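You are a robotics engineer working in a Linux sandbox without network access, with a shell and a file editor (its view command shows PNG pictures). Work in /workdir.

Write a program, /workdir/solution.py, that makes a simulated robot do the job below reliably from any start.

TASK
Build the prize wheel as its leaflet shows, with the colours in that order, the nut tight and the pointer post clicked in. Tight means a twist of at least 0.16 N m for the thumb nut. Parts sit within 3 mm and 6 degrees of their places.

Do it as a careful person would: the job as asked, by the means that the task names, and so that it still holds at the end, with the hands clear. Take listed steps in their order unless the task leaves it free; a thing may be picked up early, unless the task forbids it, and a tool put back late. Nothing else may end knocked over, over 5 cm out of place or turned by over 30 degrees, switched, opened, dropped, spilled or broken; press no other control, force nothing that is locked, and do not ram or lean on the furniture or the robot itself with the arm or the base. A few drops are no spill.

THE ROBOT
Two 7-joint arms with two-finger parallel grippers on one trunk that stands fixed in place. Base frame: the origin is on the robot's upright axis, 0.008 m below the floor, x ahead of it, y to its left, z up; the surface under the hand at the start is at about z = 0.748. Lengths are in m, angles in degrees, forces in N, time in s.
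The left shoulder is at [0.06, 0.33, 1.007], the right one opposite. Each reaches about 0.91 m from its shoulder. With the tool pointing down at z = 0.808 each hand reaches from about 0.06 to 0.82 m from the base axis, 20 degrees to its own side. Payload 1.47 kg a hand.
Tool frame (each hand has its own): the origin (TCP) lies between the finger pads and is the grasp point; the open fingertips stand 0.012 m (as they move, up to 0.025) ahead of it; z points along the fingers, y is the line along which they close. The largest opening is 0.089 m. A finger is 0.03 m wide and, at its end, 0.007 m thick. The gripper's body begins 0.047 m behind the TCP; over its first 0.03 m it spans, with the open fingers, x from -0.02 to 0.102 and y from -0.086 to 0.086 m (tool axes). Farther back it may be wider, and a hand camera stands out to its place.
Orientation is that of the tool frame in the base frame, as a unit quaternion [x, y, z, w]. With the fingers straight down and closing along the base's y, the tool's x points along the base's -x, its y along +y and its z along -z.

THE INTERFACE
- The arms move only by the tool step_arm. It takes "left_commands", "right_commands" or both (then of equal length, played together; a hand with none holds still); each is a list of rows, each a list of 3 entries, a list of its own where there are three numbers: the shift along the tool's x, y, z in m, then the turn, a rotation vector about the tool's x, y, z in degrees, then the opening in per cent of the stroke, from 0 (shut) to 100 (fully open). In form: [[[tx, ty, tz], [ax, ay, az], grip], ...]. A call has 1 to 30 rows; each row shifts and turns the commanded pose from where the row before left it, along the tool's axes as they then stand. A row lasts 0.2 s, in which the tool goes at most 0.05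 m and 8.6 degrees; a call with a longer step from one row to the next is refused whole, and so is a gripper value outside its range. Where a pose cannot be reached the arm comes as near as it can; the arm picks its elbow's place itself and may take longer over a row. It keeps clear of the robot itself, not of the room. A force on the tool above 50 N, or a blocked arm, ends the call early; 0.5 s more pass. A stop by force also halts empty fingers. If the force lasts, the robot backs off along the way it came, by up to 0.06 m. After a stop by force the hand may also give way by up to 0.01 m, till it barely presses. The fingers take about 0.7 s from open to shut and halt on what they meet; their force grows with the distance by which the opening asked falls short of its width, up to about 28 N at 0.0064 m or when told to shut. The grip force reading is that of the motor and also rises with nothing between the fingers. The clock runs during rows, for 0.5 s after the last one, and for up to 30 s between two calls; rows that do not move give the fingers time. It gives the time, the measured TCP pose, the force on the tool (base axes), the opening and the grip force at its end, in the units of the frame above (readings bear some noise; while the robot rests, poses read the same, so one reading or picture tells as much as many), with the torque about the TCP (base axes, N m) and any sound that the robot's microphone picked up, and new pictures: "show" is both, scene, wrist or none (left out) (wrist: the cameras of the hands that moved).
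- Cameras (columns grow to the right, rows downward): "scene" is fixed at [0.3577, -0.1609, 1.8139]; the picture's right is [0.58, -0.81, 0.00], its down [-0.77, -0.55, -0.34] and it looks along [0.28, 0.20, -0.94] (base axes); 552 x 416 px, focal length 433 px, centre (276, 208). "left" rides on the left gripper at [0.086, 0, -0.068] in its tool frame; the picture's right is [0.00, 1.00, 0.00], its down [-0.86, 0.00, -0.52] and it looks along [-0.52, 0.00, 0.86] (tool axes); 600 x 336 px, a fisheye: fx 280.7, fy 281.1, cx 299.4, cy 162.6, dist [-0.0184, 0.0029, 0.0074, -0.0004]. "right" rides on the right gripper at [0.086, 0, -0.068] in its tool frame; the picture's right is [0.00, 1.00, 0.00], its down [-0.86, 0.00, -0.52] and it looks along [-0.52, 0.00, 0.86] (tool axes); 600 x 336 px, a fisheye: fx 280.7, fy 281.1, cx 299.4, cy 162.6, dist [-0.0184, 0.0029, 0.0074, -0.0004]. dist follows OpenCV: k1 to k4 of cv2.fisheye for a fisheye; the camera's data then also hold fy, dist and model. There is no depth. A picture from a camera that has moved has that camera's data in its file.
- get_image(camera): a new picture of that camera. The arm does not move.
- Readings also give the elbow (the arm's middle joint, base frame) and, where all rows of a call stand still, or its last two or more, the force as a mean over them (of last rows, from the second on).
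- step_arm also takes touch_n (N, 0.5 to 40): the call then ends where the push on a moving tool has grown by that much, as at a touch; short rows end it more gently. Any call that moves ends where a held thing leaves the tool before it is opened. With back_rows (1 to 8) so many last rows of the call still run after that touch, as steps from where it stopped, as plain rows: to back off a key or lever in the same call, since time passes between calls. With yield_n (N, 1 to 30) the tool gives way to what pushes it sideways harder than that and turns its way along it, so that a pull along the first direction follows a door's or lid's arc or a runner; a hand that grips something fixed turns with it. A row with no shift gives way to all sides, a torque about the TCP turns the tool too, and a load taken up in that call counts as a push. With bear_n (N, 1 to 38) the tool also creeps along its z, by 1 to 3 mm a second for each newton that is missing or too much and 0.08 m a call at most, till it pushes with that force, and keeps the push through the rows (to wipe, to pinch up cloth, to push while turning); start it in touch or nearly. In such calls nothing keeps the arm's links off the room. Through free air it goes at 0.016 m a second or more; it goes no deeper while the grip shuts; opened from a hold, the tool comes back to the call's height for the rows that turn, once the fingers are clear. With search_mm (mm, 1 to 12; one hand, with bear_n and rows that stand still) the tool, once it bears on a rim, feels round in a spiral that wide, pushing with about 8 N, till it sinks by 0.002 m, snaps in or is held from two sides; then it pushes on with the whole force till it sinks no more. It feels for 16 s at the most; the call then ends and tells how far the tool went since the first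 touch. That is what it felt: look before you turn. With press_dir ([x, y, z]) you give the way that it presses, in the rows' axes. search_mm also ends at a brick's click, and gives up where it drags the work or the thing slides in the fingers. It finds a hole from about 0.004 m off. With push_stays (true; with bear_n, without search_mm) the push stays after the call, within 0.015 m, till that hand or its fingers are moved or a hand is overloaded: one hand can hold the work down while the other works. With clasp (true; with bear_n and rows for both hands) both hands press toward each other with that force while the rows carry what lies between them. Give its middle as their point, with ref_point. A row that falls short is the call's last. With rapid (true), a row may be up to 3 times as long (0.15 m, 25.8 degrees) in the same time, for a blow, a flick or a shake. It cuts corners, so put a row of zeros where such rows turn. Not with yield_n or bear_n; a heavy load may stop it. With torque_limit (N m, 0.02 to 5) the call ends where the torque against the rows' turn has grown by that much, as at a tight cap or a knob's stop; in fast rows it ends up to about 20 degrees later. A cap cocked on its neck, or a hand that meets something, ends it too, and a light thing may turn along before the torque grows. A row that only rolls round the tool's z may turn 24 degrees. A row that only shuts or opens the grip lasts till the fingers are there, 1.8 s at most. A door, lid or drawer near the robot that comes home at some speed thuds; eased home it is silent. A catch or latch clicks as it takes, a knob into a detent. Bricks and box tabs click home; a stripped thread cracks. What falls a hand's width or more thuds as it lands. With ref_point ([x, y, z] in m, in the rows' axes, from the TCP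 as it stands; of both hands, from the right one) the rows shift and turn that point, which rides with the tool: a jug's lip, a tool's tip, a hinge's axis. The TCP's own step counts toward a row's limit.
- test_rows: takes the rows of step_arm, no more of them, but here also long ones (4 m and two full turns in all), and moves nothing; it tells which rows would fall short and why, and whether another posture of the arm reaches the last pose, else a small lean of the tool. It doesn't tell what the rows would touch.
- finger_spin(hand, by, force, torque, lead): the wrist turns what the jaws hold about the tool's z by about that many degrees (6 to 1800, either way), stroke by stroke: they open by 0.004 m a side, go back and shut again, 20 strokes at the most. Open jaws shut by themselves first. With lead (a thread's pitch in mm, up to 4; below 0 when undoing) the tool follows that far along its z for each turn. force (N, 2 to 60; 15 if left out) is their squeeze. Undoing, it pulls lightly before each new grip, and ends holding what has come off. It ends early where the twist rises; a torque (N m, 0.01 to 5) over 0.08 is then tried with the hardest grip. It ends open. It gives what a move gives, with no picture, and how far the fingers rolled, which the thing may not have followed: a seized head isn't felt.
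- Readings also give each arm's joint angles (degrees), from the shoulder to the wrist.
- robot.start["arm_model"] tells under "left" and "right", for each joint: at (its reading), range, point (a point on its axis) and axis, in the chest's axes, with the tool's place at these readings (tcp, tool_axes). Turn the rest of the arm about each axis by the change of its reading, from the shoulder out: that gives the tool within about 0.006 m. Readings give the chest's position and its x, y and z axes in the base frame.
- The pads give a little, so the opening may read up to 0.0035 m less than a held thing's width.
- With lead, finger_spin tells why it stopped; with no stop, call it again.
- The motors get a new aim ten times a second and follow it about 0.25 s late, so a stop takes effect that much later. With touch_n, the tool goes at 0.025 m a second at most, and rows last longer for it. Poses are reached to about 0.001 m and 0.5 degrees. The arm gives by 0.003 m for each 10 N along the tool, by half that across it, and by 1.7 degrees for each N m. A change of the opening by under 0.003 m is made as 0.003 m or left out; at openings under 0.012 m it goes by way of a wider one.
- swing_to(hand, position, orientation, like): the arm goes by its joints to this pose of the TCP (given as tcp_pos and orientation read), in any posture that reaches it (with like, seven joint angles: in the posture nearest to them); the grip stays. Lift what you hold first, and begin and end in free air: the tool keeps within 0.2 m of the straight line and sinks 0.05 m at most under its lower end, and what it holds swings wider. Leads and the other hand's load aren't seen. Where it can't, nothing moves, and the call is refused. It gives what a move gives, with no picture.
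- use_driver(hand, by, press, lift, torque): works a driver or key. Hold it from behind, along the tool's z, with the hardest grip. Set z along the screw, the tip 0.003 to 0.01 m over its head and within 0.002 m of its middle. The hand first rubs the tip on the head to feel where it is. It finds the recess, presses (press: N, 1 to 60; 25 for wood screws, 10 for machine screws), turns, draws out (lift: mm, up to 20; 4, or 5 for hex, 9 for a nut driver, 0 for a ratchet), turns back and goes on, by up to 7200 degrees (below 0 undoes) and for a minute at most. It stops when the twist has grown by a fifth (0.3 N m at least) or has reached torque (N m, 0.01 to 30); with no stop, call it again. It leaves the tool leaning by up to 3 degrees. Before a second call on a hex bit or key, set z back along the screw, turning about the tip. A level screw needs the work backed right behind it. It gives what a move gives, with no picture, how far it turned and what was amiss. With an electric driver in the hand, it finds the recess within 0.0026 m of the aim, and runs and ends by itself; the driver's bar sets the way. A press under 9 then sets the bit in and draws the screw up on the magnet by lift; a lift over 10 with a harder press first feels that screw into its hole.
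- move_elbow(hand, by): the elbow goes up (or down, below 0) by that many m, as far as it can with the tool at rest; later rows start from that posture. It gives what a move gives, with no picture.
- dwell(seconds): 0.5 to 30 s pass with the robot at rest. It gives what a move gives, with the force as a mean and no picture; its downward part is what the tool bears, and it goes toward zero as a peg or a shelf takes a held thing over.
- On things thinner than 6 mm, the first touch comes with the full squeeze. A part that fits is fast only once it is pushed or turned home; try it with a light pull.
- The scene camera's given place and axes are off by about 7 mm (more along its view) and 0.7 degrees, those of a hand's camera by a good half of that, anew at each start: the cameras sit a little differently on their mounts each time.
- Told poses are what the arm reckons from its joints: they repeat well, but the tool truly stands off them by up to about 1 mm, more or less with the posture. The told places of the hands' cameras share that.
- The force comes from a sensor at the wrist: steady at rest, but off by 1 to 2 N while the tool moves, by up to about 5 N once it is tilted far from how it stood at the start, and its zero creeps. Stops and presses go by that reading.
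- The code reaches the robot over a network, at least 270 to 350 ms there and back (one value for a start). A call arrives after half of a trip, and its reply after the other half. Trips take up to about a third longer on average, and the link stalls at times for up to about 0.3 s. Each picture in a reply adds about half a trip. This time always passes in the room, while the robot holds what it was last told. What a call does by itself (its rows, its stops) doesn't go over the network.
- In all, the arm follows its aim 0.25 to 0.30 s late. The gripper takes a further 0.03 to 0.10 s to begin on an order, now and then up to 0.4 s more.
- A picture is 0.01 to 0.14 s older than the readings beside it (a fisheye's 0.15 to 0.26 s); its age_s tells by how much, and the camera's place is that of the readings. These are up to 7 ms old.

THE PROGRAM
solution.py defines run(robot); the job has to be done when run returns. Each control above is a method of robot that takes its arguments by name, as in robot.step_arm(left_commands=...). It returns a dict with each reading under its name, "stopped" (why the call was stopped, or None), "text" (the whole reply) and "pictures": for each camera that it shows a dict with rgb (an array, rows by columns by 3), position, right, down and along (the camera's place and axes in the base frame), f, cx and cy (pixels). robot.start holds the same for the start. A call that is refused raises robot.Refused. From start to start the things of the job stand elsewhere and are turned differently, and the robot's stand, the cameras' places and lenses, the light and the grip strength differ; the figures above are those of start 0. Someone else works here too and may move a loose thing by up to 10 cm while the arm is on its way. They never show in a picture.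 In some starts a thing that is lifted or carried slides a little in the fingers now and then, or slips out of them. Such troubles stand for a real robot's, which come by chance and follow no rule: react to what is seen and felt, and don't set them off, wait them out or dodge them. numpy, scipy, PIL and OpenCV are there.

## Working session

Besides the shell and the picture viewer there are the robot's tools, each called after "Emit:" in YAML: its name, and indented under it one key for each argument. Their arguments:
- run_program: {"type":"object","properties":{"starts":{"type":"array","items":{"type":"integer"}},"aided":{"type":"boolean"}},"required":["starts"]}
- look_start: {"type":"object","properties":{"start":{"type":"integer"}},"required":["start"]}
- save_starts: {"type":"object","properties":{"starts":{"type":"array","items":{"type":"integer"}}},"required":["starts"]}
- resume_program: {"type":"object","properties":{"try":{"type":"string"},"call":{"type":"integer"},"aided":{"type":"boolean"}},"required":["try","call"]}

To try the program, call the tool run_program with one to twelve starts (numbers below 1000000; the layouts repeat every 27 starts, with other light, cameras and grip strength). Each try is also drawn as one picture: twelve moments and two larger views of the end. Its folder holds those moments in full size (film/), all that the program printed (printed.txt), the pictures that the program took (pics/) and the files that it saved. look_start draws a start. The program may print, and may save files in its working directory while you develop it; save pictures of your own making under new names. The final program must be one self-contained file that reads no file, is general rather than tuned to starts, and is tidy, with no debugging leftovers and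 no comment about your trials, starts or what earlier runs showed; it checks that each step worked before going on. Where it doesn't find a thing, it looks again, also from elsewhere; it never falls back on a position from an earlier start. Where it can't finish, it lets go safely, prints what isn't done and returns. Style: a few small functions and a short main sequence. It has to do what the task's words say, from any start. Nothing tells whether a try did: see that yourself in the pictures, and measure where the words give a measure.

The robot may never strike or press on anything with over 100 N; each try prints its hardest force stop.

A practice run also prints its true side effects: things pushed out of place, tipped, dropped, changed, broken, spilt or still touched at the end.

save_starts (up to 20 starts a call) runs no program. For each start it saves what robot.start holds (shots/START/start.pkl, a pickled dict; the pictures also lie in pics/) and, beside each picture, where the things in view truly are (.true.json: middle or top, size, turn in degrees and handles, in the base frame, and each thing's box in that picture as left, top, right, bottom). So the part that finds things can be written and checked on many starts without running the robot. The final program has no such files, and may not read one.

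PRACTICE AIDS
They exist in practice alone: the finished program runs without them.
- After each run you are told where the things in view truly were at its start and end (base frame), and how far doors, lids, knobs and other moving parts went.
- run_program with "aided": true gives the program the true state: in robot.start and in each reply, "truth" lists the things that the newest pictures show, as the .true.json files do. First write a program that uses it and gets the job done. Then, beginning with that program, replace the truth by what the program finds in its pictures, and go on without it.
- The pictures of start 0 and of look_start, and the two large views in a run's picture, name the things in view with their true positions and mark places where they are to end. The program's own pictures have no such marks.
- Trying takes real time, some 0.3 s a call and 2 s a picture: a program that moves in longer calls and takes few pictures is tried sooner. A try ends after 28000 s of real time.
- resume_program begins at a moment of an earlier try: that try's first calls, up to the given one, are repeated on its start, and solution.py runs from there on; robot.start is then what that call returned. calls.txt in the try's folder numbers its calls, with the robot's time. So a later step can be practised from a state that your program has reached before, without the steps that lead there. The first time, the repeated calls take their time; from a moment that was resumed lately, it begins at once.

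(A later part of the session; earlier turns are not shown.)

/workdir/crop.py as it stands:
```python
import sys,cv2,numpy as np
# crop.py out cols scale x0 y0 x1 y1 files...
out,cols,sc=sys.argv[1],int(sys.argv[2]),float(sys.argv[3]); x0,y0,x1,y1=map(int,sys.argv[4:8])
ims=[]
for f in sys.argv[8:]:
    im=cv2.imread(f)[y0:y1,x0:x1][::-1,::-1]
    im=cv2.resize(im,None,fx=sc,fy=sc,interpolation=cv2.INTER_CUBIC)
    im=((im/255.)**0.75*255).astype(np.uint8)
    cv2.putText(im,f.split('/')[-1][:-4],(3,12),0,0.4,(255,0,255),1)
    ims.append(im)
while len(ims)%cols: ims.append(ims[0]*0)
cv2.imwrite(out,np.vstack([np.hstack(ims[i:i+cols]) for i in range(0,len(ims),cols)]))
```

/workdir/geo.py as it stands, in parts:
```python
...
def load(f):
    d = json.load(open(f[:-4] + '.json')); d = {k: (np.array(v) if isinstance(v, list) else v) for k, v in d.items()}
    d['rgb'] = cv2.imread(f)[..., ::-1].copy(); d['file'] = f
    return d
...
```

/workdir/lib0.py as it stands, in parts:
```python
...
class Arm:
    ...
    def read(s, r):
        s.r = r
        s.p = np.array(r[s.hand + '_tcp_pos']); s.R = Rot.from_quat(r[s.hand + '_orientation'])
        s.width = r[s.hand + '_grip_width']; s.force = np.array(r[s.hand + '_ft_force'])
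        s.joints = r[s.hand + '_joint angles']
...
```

View /workdir/v/a.png

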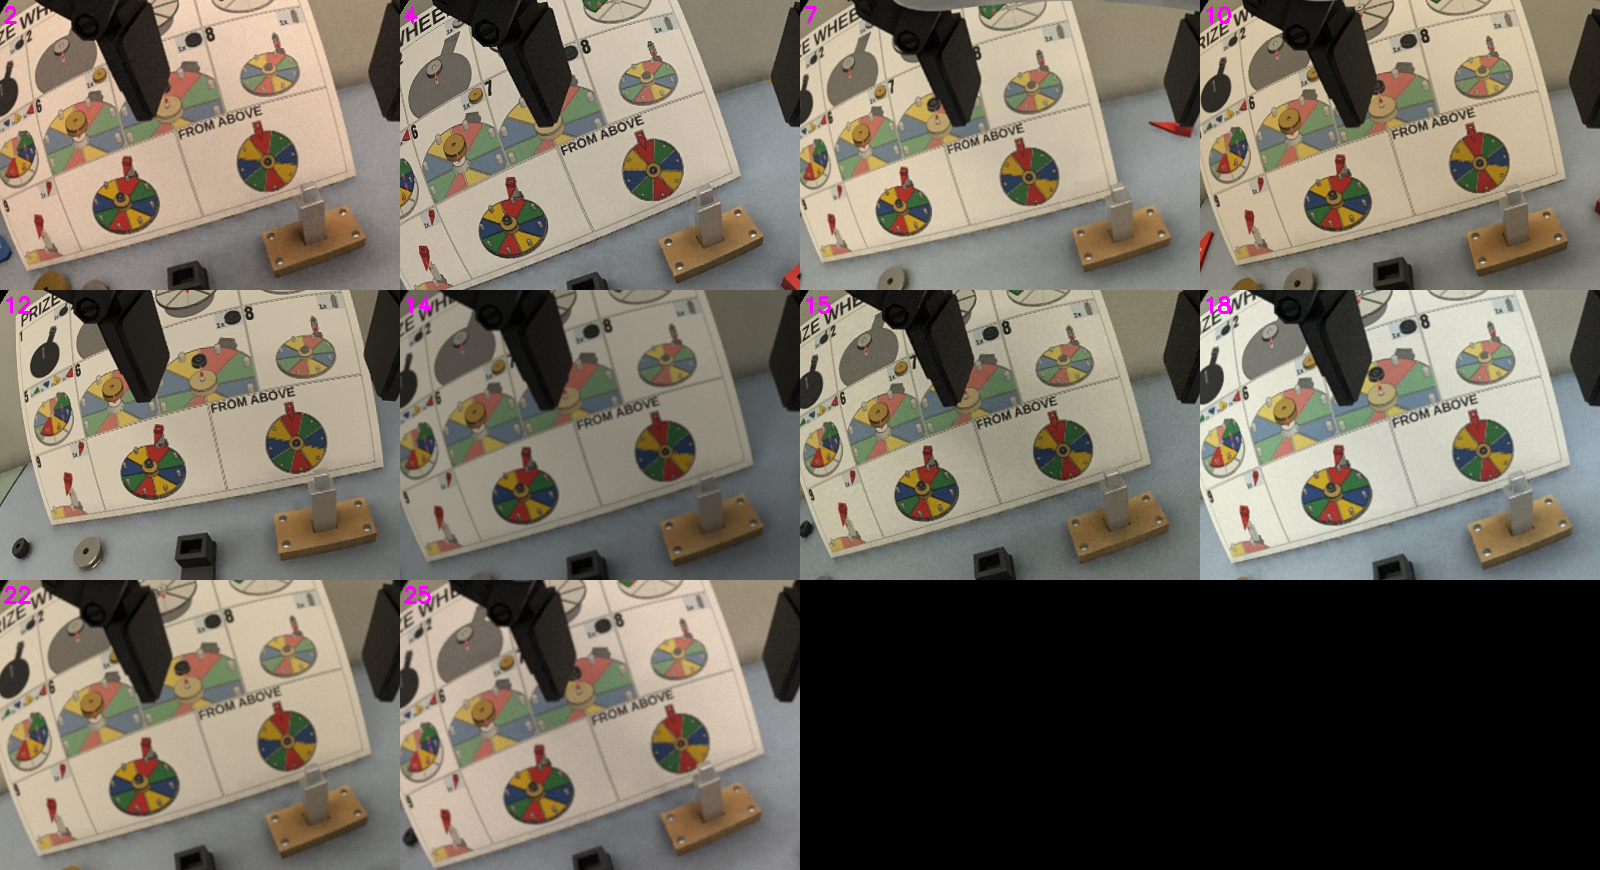

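```bash
cd /workdir && python - <<'E'
import pickle,numpy as np
s=pickle.load(open('shots/0/start.pkl','rb'))
for h in ('left','right'):
    m=s['arm_model'][h]
    print(m if not isinstance(m,dict) else {k:(v if k!='joints' else [(j['range']) for j in v]) for k,v in m.items()})
print([k for k in s])
E
cat > src/a_camera.py <<'E'
"""Builds the prize wheel. Lengths are in mm and angles in degrees; a pose is a 4x4 matrix in the base frame."""
import cv2
import numpy as np
from scipy.optimize import least_squares
from scipy.spatial.transform import Rotation


class Trouble(Exception):
    """A step did not work out."""


# ---------------------------------------------------------------- poses

def frame(shift=(0, 0, 0), turn=(0, 0, 0)):
    pose = np.eye(4)
    pose[:3, :3], pose[:3, 3] = cv2.Rodrigues(np.radians(turn))[0], shift
    return pose


def flat(x=0, y=0, z=0, yaw=0):
    return frame((x, y, z), (0, 0, yaw))


def downward(tilt):
    """The tool pointing down, its fingers leaning toward the camera's side."""
    return frame(turn=(180, 0, 0)) @ frame(turn=(0, tilt, 0))


def apply(pose, points):
    return np.asarray(points) @ pose[:3, :3].T + pose[:3, 3]


def bearing_of(vector):
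    return np.degrees(np.arctan2(vector[1], vector[0]))


def yaw_of(pose):
    return bearing_of(pose[:, 0])


def wrap(angle, period=360):
    return (angle + period / 2) % period - period / 2


def apart(a, b):
    return np.linalg.norm(a[:2, 3] - b[:2, 3])


def unit(vectors):
    return vectors / (np.linalg.norm(vectors, axis=-1, keepdims=True) + 1e-12)


def lattice(*axes):
    return np.stack(np.meshgrid(*axes, indexing='ij'), -1).reshape(-1, len(axes)).astype(float)


def fingertip(opening):
    """How far the fingertips stand ahead of the TCP."""
    return np.sqrt(55 ** 2 - (opening / 2 - 9) ** 2) - 30


# ---------------------------------------------------------------- pictures

class View:
    """A hand camera's picture. Its mount holds that camera's mounting error, as far as it is known."""

    def __init__(self, picture, mount, tool, opening):
        self.lens, self.mount = picture, mount
        self.told = frame(np.multiply(picture['position'], 1000))
        self.told[:3, :3] = np.transpose([picture[axis] for axis in ('right', 'down', 'along')])
        self.rgb = cv2.GaussianBlur(np.float32(picture['rgb']) / 255, (0, 0), 0.7)
        self.lab = cv2.cvtColor(self.rgb, cv2.COLOR_RGB2Lab)
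        self.clear = np.zeros(self.rgb.shape[:2], np.uint8)
        cv2.circle(self.clear[3:-3], (int(picture['cx']), int(picture['cy'])), 275, 1, -1)
        pad, tip = opening / 2 - 1, fingertip(opening) + 1
        finger = np.vstack([lattice((-16, 16), (pad, pad + 10), [tip]), lattice((-19, 19), (pad, pad + 26), [tip - 48])])
        for side in (1, -1):
            self.hide(apply(tool, finger * (1, side, 1)))
        self.hide(apply(tool, lattice((-20, 20), np.linspace(-pad - 30, pad + 30, 5), (-47, tip - 48))))

    def hide(self, points):
        cv2.fillConvexPoly(self.clear, cv2.convexHull(np.int32(self.project(points))), 0)

    def camera(self):
        return self.told @ frame(self.mount[:3], self.mount[3:])

    def project(self, points):
        x, y, z = np.moveaxis(apply(np.linalg.inv(self.camera()), points), -1, 0)
        radius = np.hypot(x, y) + 1e-9
        angle = np.arctan2(radius, z)
        scale = angle * np.polyval([*self.lens['dist'][::-1], 1], angle ** 2) / radius
        return np.stack([self.lens['cx'] + self.lens['f'] * scale * x, self.lens['cy'] + self.lens['fy'] * scale * y], -1)


def sample(image, pixels, method=cv2.INTER_LINEAR):
    return cv2.remap(image, np.float32(pixels), None, method)
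E
cat > dv.py <<'E'
# dev helpers
import pickle,glob,json,sys,time,os
import numpy as np,cv2
np.set_printoptions(suppress=True,precision=2,linewidth=200)
for f in sorted(glob.glob('/workdir/src/[a-y]_*.py')): exec(compile(open(f).read(),f,'exec'))
S10=(2,4,7,10,12,14,15,18,22,25)
def toolpose(p,q):
    T=frame(np.array(p)*1000); T[:3,:3]=Rotation.from_quat(q).as_matrix(); return T
def loadlog(s):
    log=pickle.load(open(f'/workdir/runs/011_start{s}/log.pkl','rb'))
    M={'left':np.zeros(6),'right':np.zeros(6)}; truth={}; V=[]
    for l in log:
        v=View(l['pic'],M[l['hand']],toolpose(l['p'],l['q']),l['width']*1000); v.tag=l['tag']; v.hand=l['hand']; V.append(v)
        for t in l['truth']: truth[t['name']]=t
    return V,M,truth
def bgr(a,g=1): return np.ascontiguousarray((np.clip(a,0,1)**g*255).astype(np.uint8)[...,::-1])
def tile(ims,cols,out='/workdir/v/a.png'):
    ims=list(ims)
    h=max(i.shape[0] for i in ims);w=max(i.shape[1] for i in ims)
    ims=[cv2.copyMakeBorder(i,0,h-i.shape[0],0,w-i.shape[1],0) for i in ims]
    while len(ims)%cols: ims.append(ims[0]*0)
    cv2.imwrite(out,np.vstack([np.hstack(ims[i:i+cols]) for i in range(0,len(ims),cols)]))
E
cat > t.py <<'E'
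from dv import *
ims=[]
for s in S10[:6]:
    V,M,T=loadlog(s); z=T['spindle foot']['foot_top_z'][0]*1000
    xs=np.arange(200,1100,2.); ys=np.arange(-700,700,2.)
    P=lattice(xs,ys,[z+8]).reshape(len(xs),len(ys),3)
    best=np.zeros(P.shape[:2]); img=np.zeros(P.shape,np.float32)
    for v in V:
        if v.tag!='survey': continue
        u=v.project(P); c=sample(v.rgb,u); ok=sample(v.clear,u,cv2.INTER_NEAREST)>0
        core=ok&(abs(P[...,0]-580)<200)&(abs(P[...,1])<350)
        c=c/np.median(c[core],0)
        w=ok*unit(v.camera()[:3,3]-P)[...,2]
        img[w>best]=c[w>best]; best=np.maximum(best,w)
    ims.append(bgr(img[::-1,::-1]*.5))
print(list(T))
tile(ims,2)
E
python t.py
```

```text
{'at': [72.05, -26.29, -41.6, 120.43, -17.17, 80.2, -143.34], 'range': [[-175.0, 175.0], [-116.0, 118.0], [-175.0, 175.0], [-3.0, 181.0], [-175.0, 175.0], [-95.0, 178.0], [-175.0, 175.0]], 'point': [[0.06, 0.33, 0.0], [0.06, 0.33, 0.0], [0.02, 0.4535, 0.2627], [0.064, 0.4307, 0.2801], [0.359, 0.2408, 0.2953], [0.359, 0.2408, 0.2953], [0.42, 0.1953, 0.1984]], 'axis': [[0.0, 0.0, -1.0], [0.9513, 0.3082, 0.0], [0.1365, -0.4214, -0.8965], [0.528, 0.7967, -0.2941], [-0.7919, 0.587, 0.1686], [0.595, 0.8037, -0.0033], [0.0006, 0.0037, 1.0]], 'slides': [False, False, False, False, False, False, False], 'tcp': [0.42, 0.1947, 0.0486], 'tool_axes': [[-1.0, -0.0025, 0.0006], [-0.0025, 1.0, -0.0037], [-0.0006, -0.0037, -1.0]]}
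{'at': [62.37, -27.54, -23.65, 118.27, -10.73, 87.34, -138.33], 'range': [[-175.0, 175.0], [-116.0, 118.0], [-175.0, 175.0], [-3.0, 181.0], [-175.0, 175.0], [-95.0, 178.0], [-175.0, 175.0]], 'point': [[0.06, -0.33, 0.0], [0.06, -0.33, 0.0], [-0.0028, -0.45, 0.2598], [0.0356, -0.422, 0.282], [0.3035, -0.203, 0.342], [0.3035, -0.203, 0.342], [0.3602, -0.1526, 0.245]], 'axis': [[0.0, 0.0, 1.0], [-0.8859, 0.4638, 0.0], [-0.2145, -0.4097, 0.8867], [-0.6466, 0.74, 0.1855], [0.7464, 0.6639, -0.0469], [-0.6646, 0.7472, -0.0005], [0.0, -0.0007, -1.0]], 'slides': [False, False, False, False, False, False, False], 'tcp': [0.3602, -0.1527, 0.0952], 'tool_axes': [[-1.0, 0.0002, 0.0], [0.0002, 1.0, -0.0007], [0.0, -0.0007, -1.0]]}
['stopped', 'text', 'time_s', 'left_tcp_pos', 'left_orientation', 'left_ft_force', 'left_wrist_torque', 'left_grip_width', 'left_grasp_force', 'left_joint angles', 'left_elbow', 'right_tcp_pos', 'right_orientation', 'right_ft_force', 'right_wrist_torque', 'right_grip_width', 'right_grasp_force', 'right_joint angles', 'right_elbow', 'chest position', 'chest axes', 'pictures', 'arm_model']
['spindle foot', 'thrust bearing', 'ribbed disc', 'red prize wedge', 'yellow prize wedge', 'blue prize wedge', 'green prize wedge', 'hub cover', 'red pointer', 'thumb nut', 'pointer post', 'blue plug', 'prize wheel leaflet', 'lane divider']
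```

View /workdir/v/a.png

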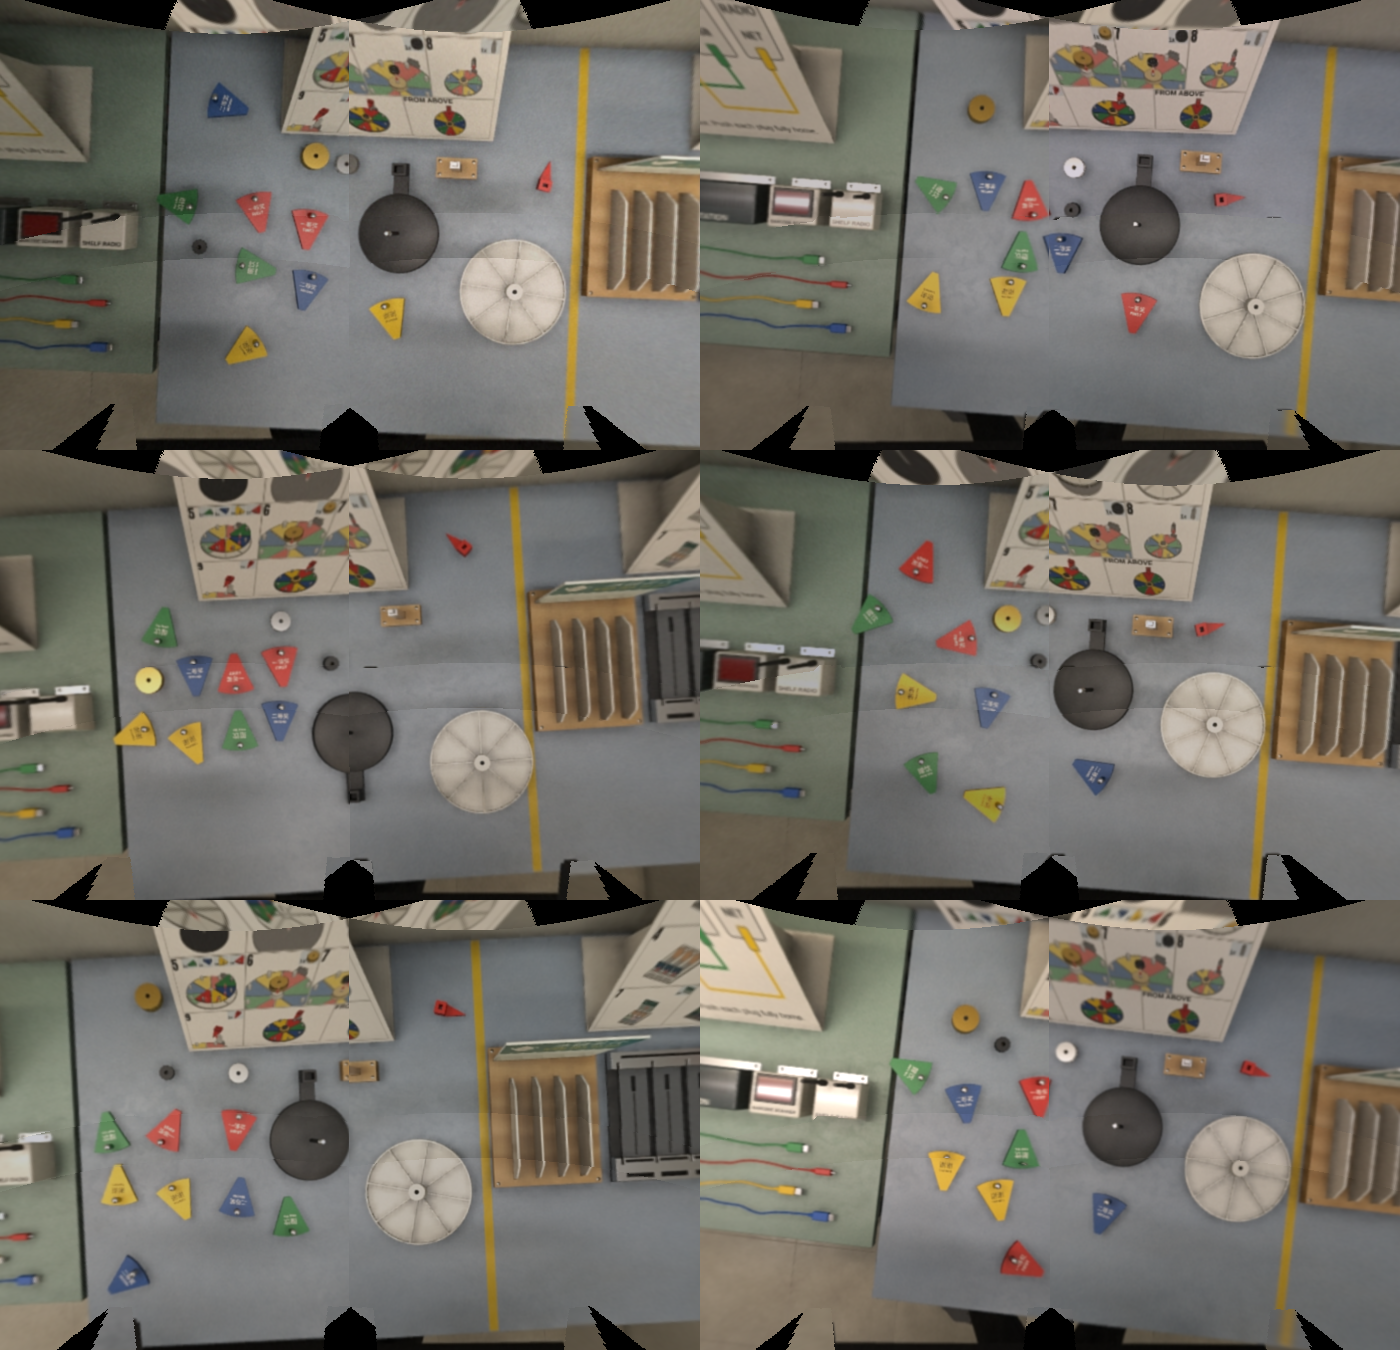

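```bash
cd /workdir && cat > t.py <<'E'
from dv import *
from collections import defaultdict
D=defaultdict(list)
for s in S10:
    log=pickle.load(open(f'/workdir/runs/011_start{s}/log.pkl','rb'))
    V,M,T=loadlog(s); z=T['spindle foot']['foot_top_z'][0]*1000
    al={(t['name'],tuple(t['centre'])):t for l in log for t in l['truth']}.values()
    P=lattice(np.arange(350,800,10.),np.arange(-400,400,10.),[z])
    for t in al:
        if 'leaflet' not in t['name']: P=P[np.hypot(*(P[:,:2]-np.array(t['centre'][:2])*1000).T)>max(t['size'][:2])*600]
    tc=[]
    for v in V:
        u=v.project(P)[None]; ok=sample(v.clear,u,0)[0]>0; tab=np.median(sample(v.rgb,u)[0][ok],0); tc.append(tab)
        def add(n,Q,pc=None):
            u=v.project(Q)[None]; ok=(sample(v.clear,u,0)[0]>0)&(unit(v.camera()[:3,3]-Q)[:,2]>.6)
            if ok.mean()<.9 and pc is None or ok.sum()<5: return
            l=np.log((sample(v.rgb,u)[0][ok]+.02)/(tab+.02)); f=np.c_[l.mean(1),l[:,0]-l[:,1],(l[:,0]+l[:,1])/2-l[:,2]]
            f=np.c_[f,np.hypot(f[:,1],f[:,2]),np.degrees(np.arctan2(f[:,2],f[:,1]))]
            if pc: D[n]+=list(f[::7])
            else: D[n].append(np.median(f,0))
        add('table',P,1)
        for t in al:
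            n=t['name']; c=np.array(t['centre'])*1000; h={'spindle foot':12,'ribbed disc':5,'pointer post':14,'red pointer':8}.get(n,6 if 'wedge' in n else t['size'][2]*1000)
            if n in('blue plug','lane divider') or 'plug' in n: continue
            r=min(t['size'][:2])*1000*.28; a=np.linspace(0,6.28,24); Q=np.c_[c[0]+r*np.cos(a),c[1]+r*np.sin(a),0*a+z+h]
            if n=='pointer post': Q=lattice(c[0]+np.array([-5,0,5]),c[1]+np.array([-25,25]),[z+14])
            if 'leaflet' in n:
                Q=apply(flat(c[0],c[1],z,t['yaw']+90),lattice([-90],np.linspace(-180,180,20),[12]))
            add(n,Q)
    if s in(2,14): print(np.array([[t.mean(),t[0]/t[1],t[2]/t[1]] for t in tc]).T)
for n,d in D.items():
    d=np.array(d); print(f'{n:22s}',len(d),*[np.percentile(d[:,i],[1,50,99]) for i in range(5)])
E
python t.py
```

```text
[[0.56 0.59 0.53 0.51 0.56 0.53 0.58 0.58 0.58 0.55 0.54 0.57 0.69 0.64 0.61 0.58 0.55 0.61 0.59 0.59 0.62 0.67]
 [1.05 1.05 1.05 1.05 1.05 1.05 1.05 1.05 1.05 1.05 1.06 1.06 0.97 0.98 0.99 0.97 0.98 0.97 0.97 0.99 0.97 0.97]
 [0.98 0.98 0.97 0.98 0.98 0.98 0.98 0.98 0.98 0.98 0.97 0.97 0.99 0.99 0.98 0.99 0.99 0.99 0.99 0.99 0.99 0.99]]
[[0.47 0.45 0.55 0.43 0.49 0.43 0.43 0.47 0.44 0.39 0.35 0.41 0.55 0.47 0.45 0.47 0.51 0.51 0.43 0.45 0.47 0.5 ]
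 [0.96 0.95 0.96 0.95 0.95 0.95 0.94 0.95 0.95 0.95 0.97 0.95 0.95 0.96 0.97 0.97 0.96 0.96 0.95 0.95 0.96 0.95]
 [1.01 0.98 0.98 1.01 1.01 1.01 1.01 1.02 1.02 1.02 1.01 0.99 1.01 1.01 0.99 1.02 1.01 1.02 1.02 1.02 1.02 1.02]]
table                  20920 [-0.54  0.    0.17] [-0.04 -0.    0.26] [-0.04 -0.    0.57] [0.   0.01 0.64] [-173.48  -59.96  173.76]
ribbed disc            39 [0.21 0.33 0.48] [0.02 0.06 0.08] [0.07 0.12 0.13] [0.07 0.13 0.15] [55.5  61.94 72.11]
yellow prize wedge     92 [-0.33 -0.13  0.1 ] [0.1  0.22 0.25] [0.84 1.16 1.78] [0.86 1.18 1.8 ] [76.8  79.67 83.17]
blue prize wedge       143 [-0.61 -0.35 -0.16] [-0.32 -0.17 -0.06] [-0.56 -0.37 -0.18] [0.19 0.41 0.65] [-119.87 -114.   -108.78]
red prize wedge        135 [-0.62 -0.32 -0.12] [0.66 0.9  1.22] [0.44 0.59 0.84] [0.79 1.08 1.48] [30.61 33.39 34.57]
green prize wedge      85 [-0.69 -0.36 -0.11] [-0.58 -0.4  -0.24] [0.18 0.23 0.27] [0.3  0.46 0.64] [140.6  152.09 156.9 ]
spindle foot           155 [-1.   -0.83 -0.61] [0.05 0.07 0.08] [0.07 0.1  0.13] [0.08 0.13 0.15] [47.62 57.04 62.49]
thrust bearing         91 [-0.47 -0.12  0.45] [0.   0.07 0.1 ] [-0.    0.14  0.19] [0.02 0.16 0.21] [-32.77  62.49  68.44]
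hub cover              41 [-0.74 -0.3   0.32] [0.1  0.26 0.29] [0.57 0.92 1.  ] [0.59 0.96 1.03] [73.25 74.58 81.26]
red pointer            53 [-1.04 -0.46 -0.07] [0.08 1.02 1.32] [0.08 0.65 0.95] [0.14 1.2  1.64] [-41.76  32.58  37.07]
thumb nut              65 [-1.05 -0.77 -0.29] [0.01 0.06 0.08] [0.02 0.09 0.11] [0.03 0.11 0.14] [45.95 58.23 68.69]
pointer post           106 [-0.51 -0.19 -0.01] [0.2  0.28 0.31] [0.36 0.57 0.64] [0.42 0.63 0.71] [60.61 64.4  66.1 ]
prize wheel leaflet    30 [-0.01  0.17  0.28] [0.07 0.09 0.09] [0.12 0.15 0.16] [0.14 0.17 0.19] [57.1  60.89 63.97]
header board           1 [0.25 0.25 0.25] [0.03 0.03 0.03] [0.08 0.08 0.08] [0.09 0.09 0.09] [70.99 70.99 70.99]
```

```bash
cd /workdir && P=runs/009_start0/pics; ls $P | grep png | tr '\n' ' '; python crop.py v/a.png 4 1.3 150 50 450 336 $P/035*.png $P/062*.png $P/069*.png $P/087*.png $P/110*.png $P/132*.png $P/154*.png $P/176*.png $P/202*.png $P/211*.png $(ls $P/2[2-5]*.png | sed -n '1p;4p')
```

```text
000_left.png 000_right.png 000_scene.png 003_right.png 007_right.png 013_left.png 016_left.png 029_left.png 035_left.png 043_left.png 056_right.png 062_right.png 069_right.png 081_left.png 087_left.png 093_left.png 104_left.png 110_left.png 116_left.png 126_left.png 132_left.png 138_left.png 148_left.png 154_left.png 161_left.png 171_left.png 176_left.png 179_left.png 182_left.png 186_left.png 197_right.png 202_right.png 211_right.png 221_right.png 228_right.png 233_right.png 243_right.png 248_right.png 255_right.png 
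```

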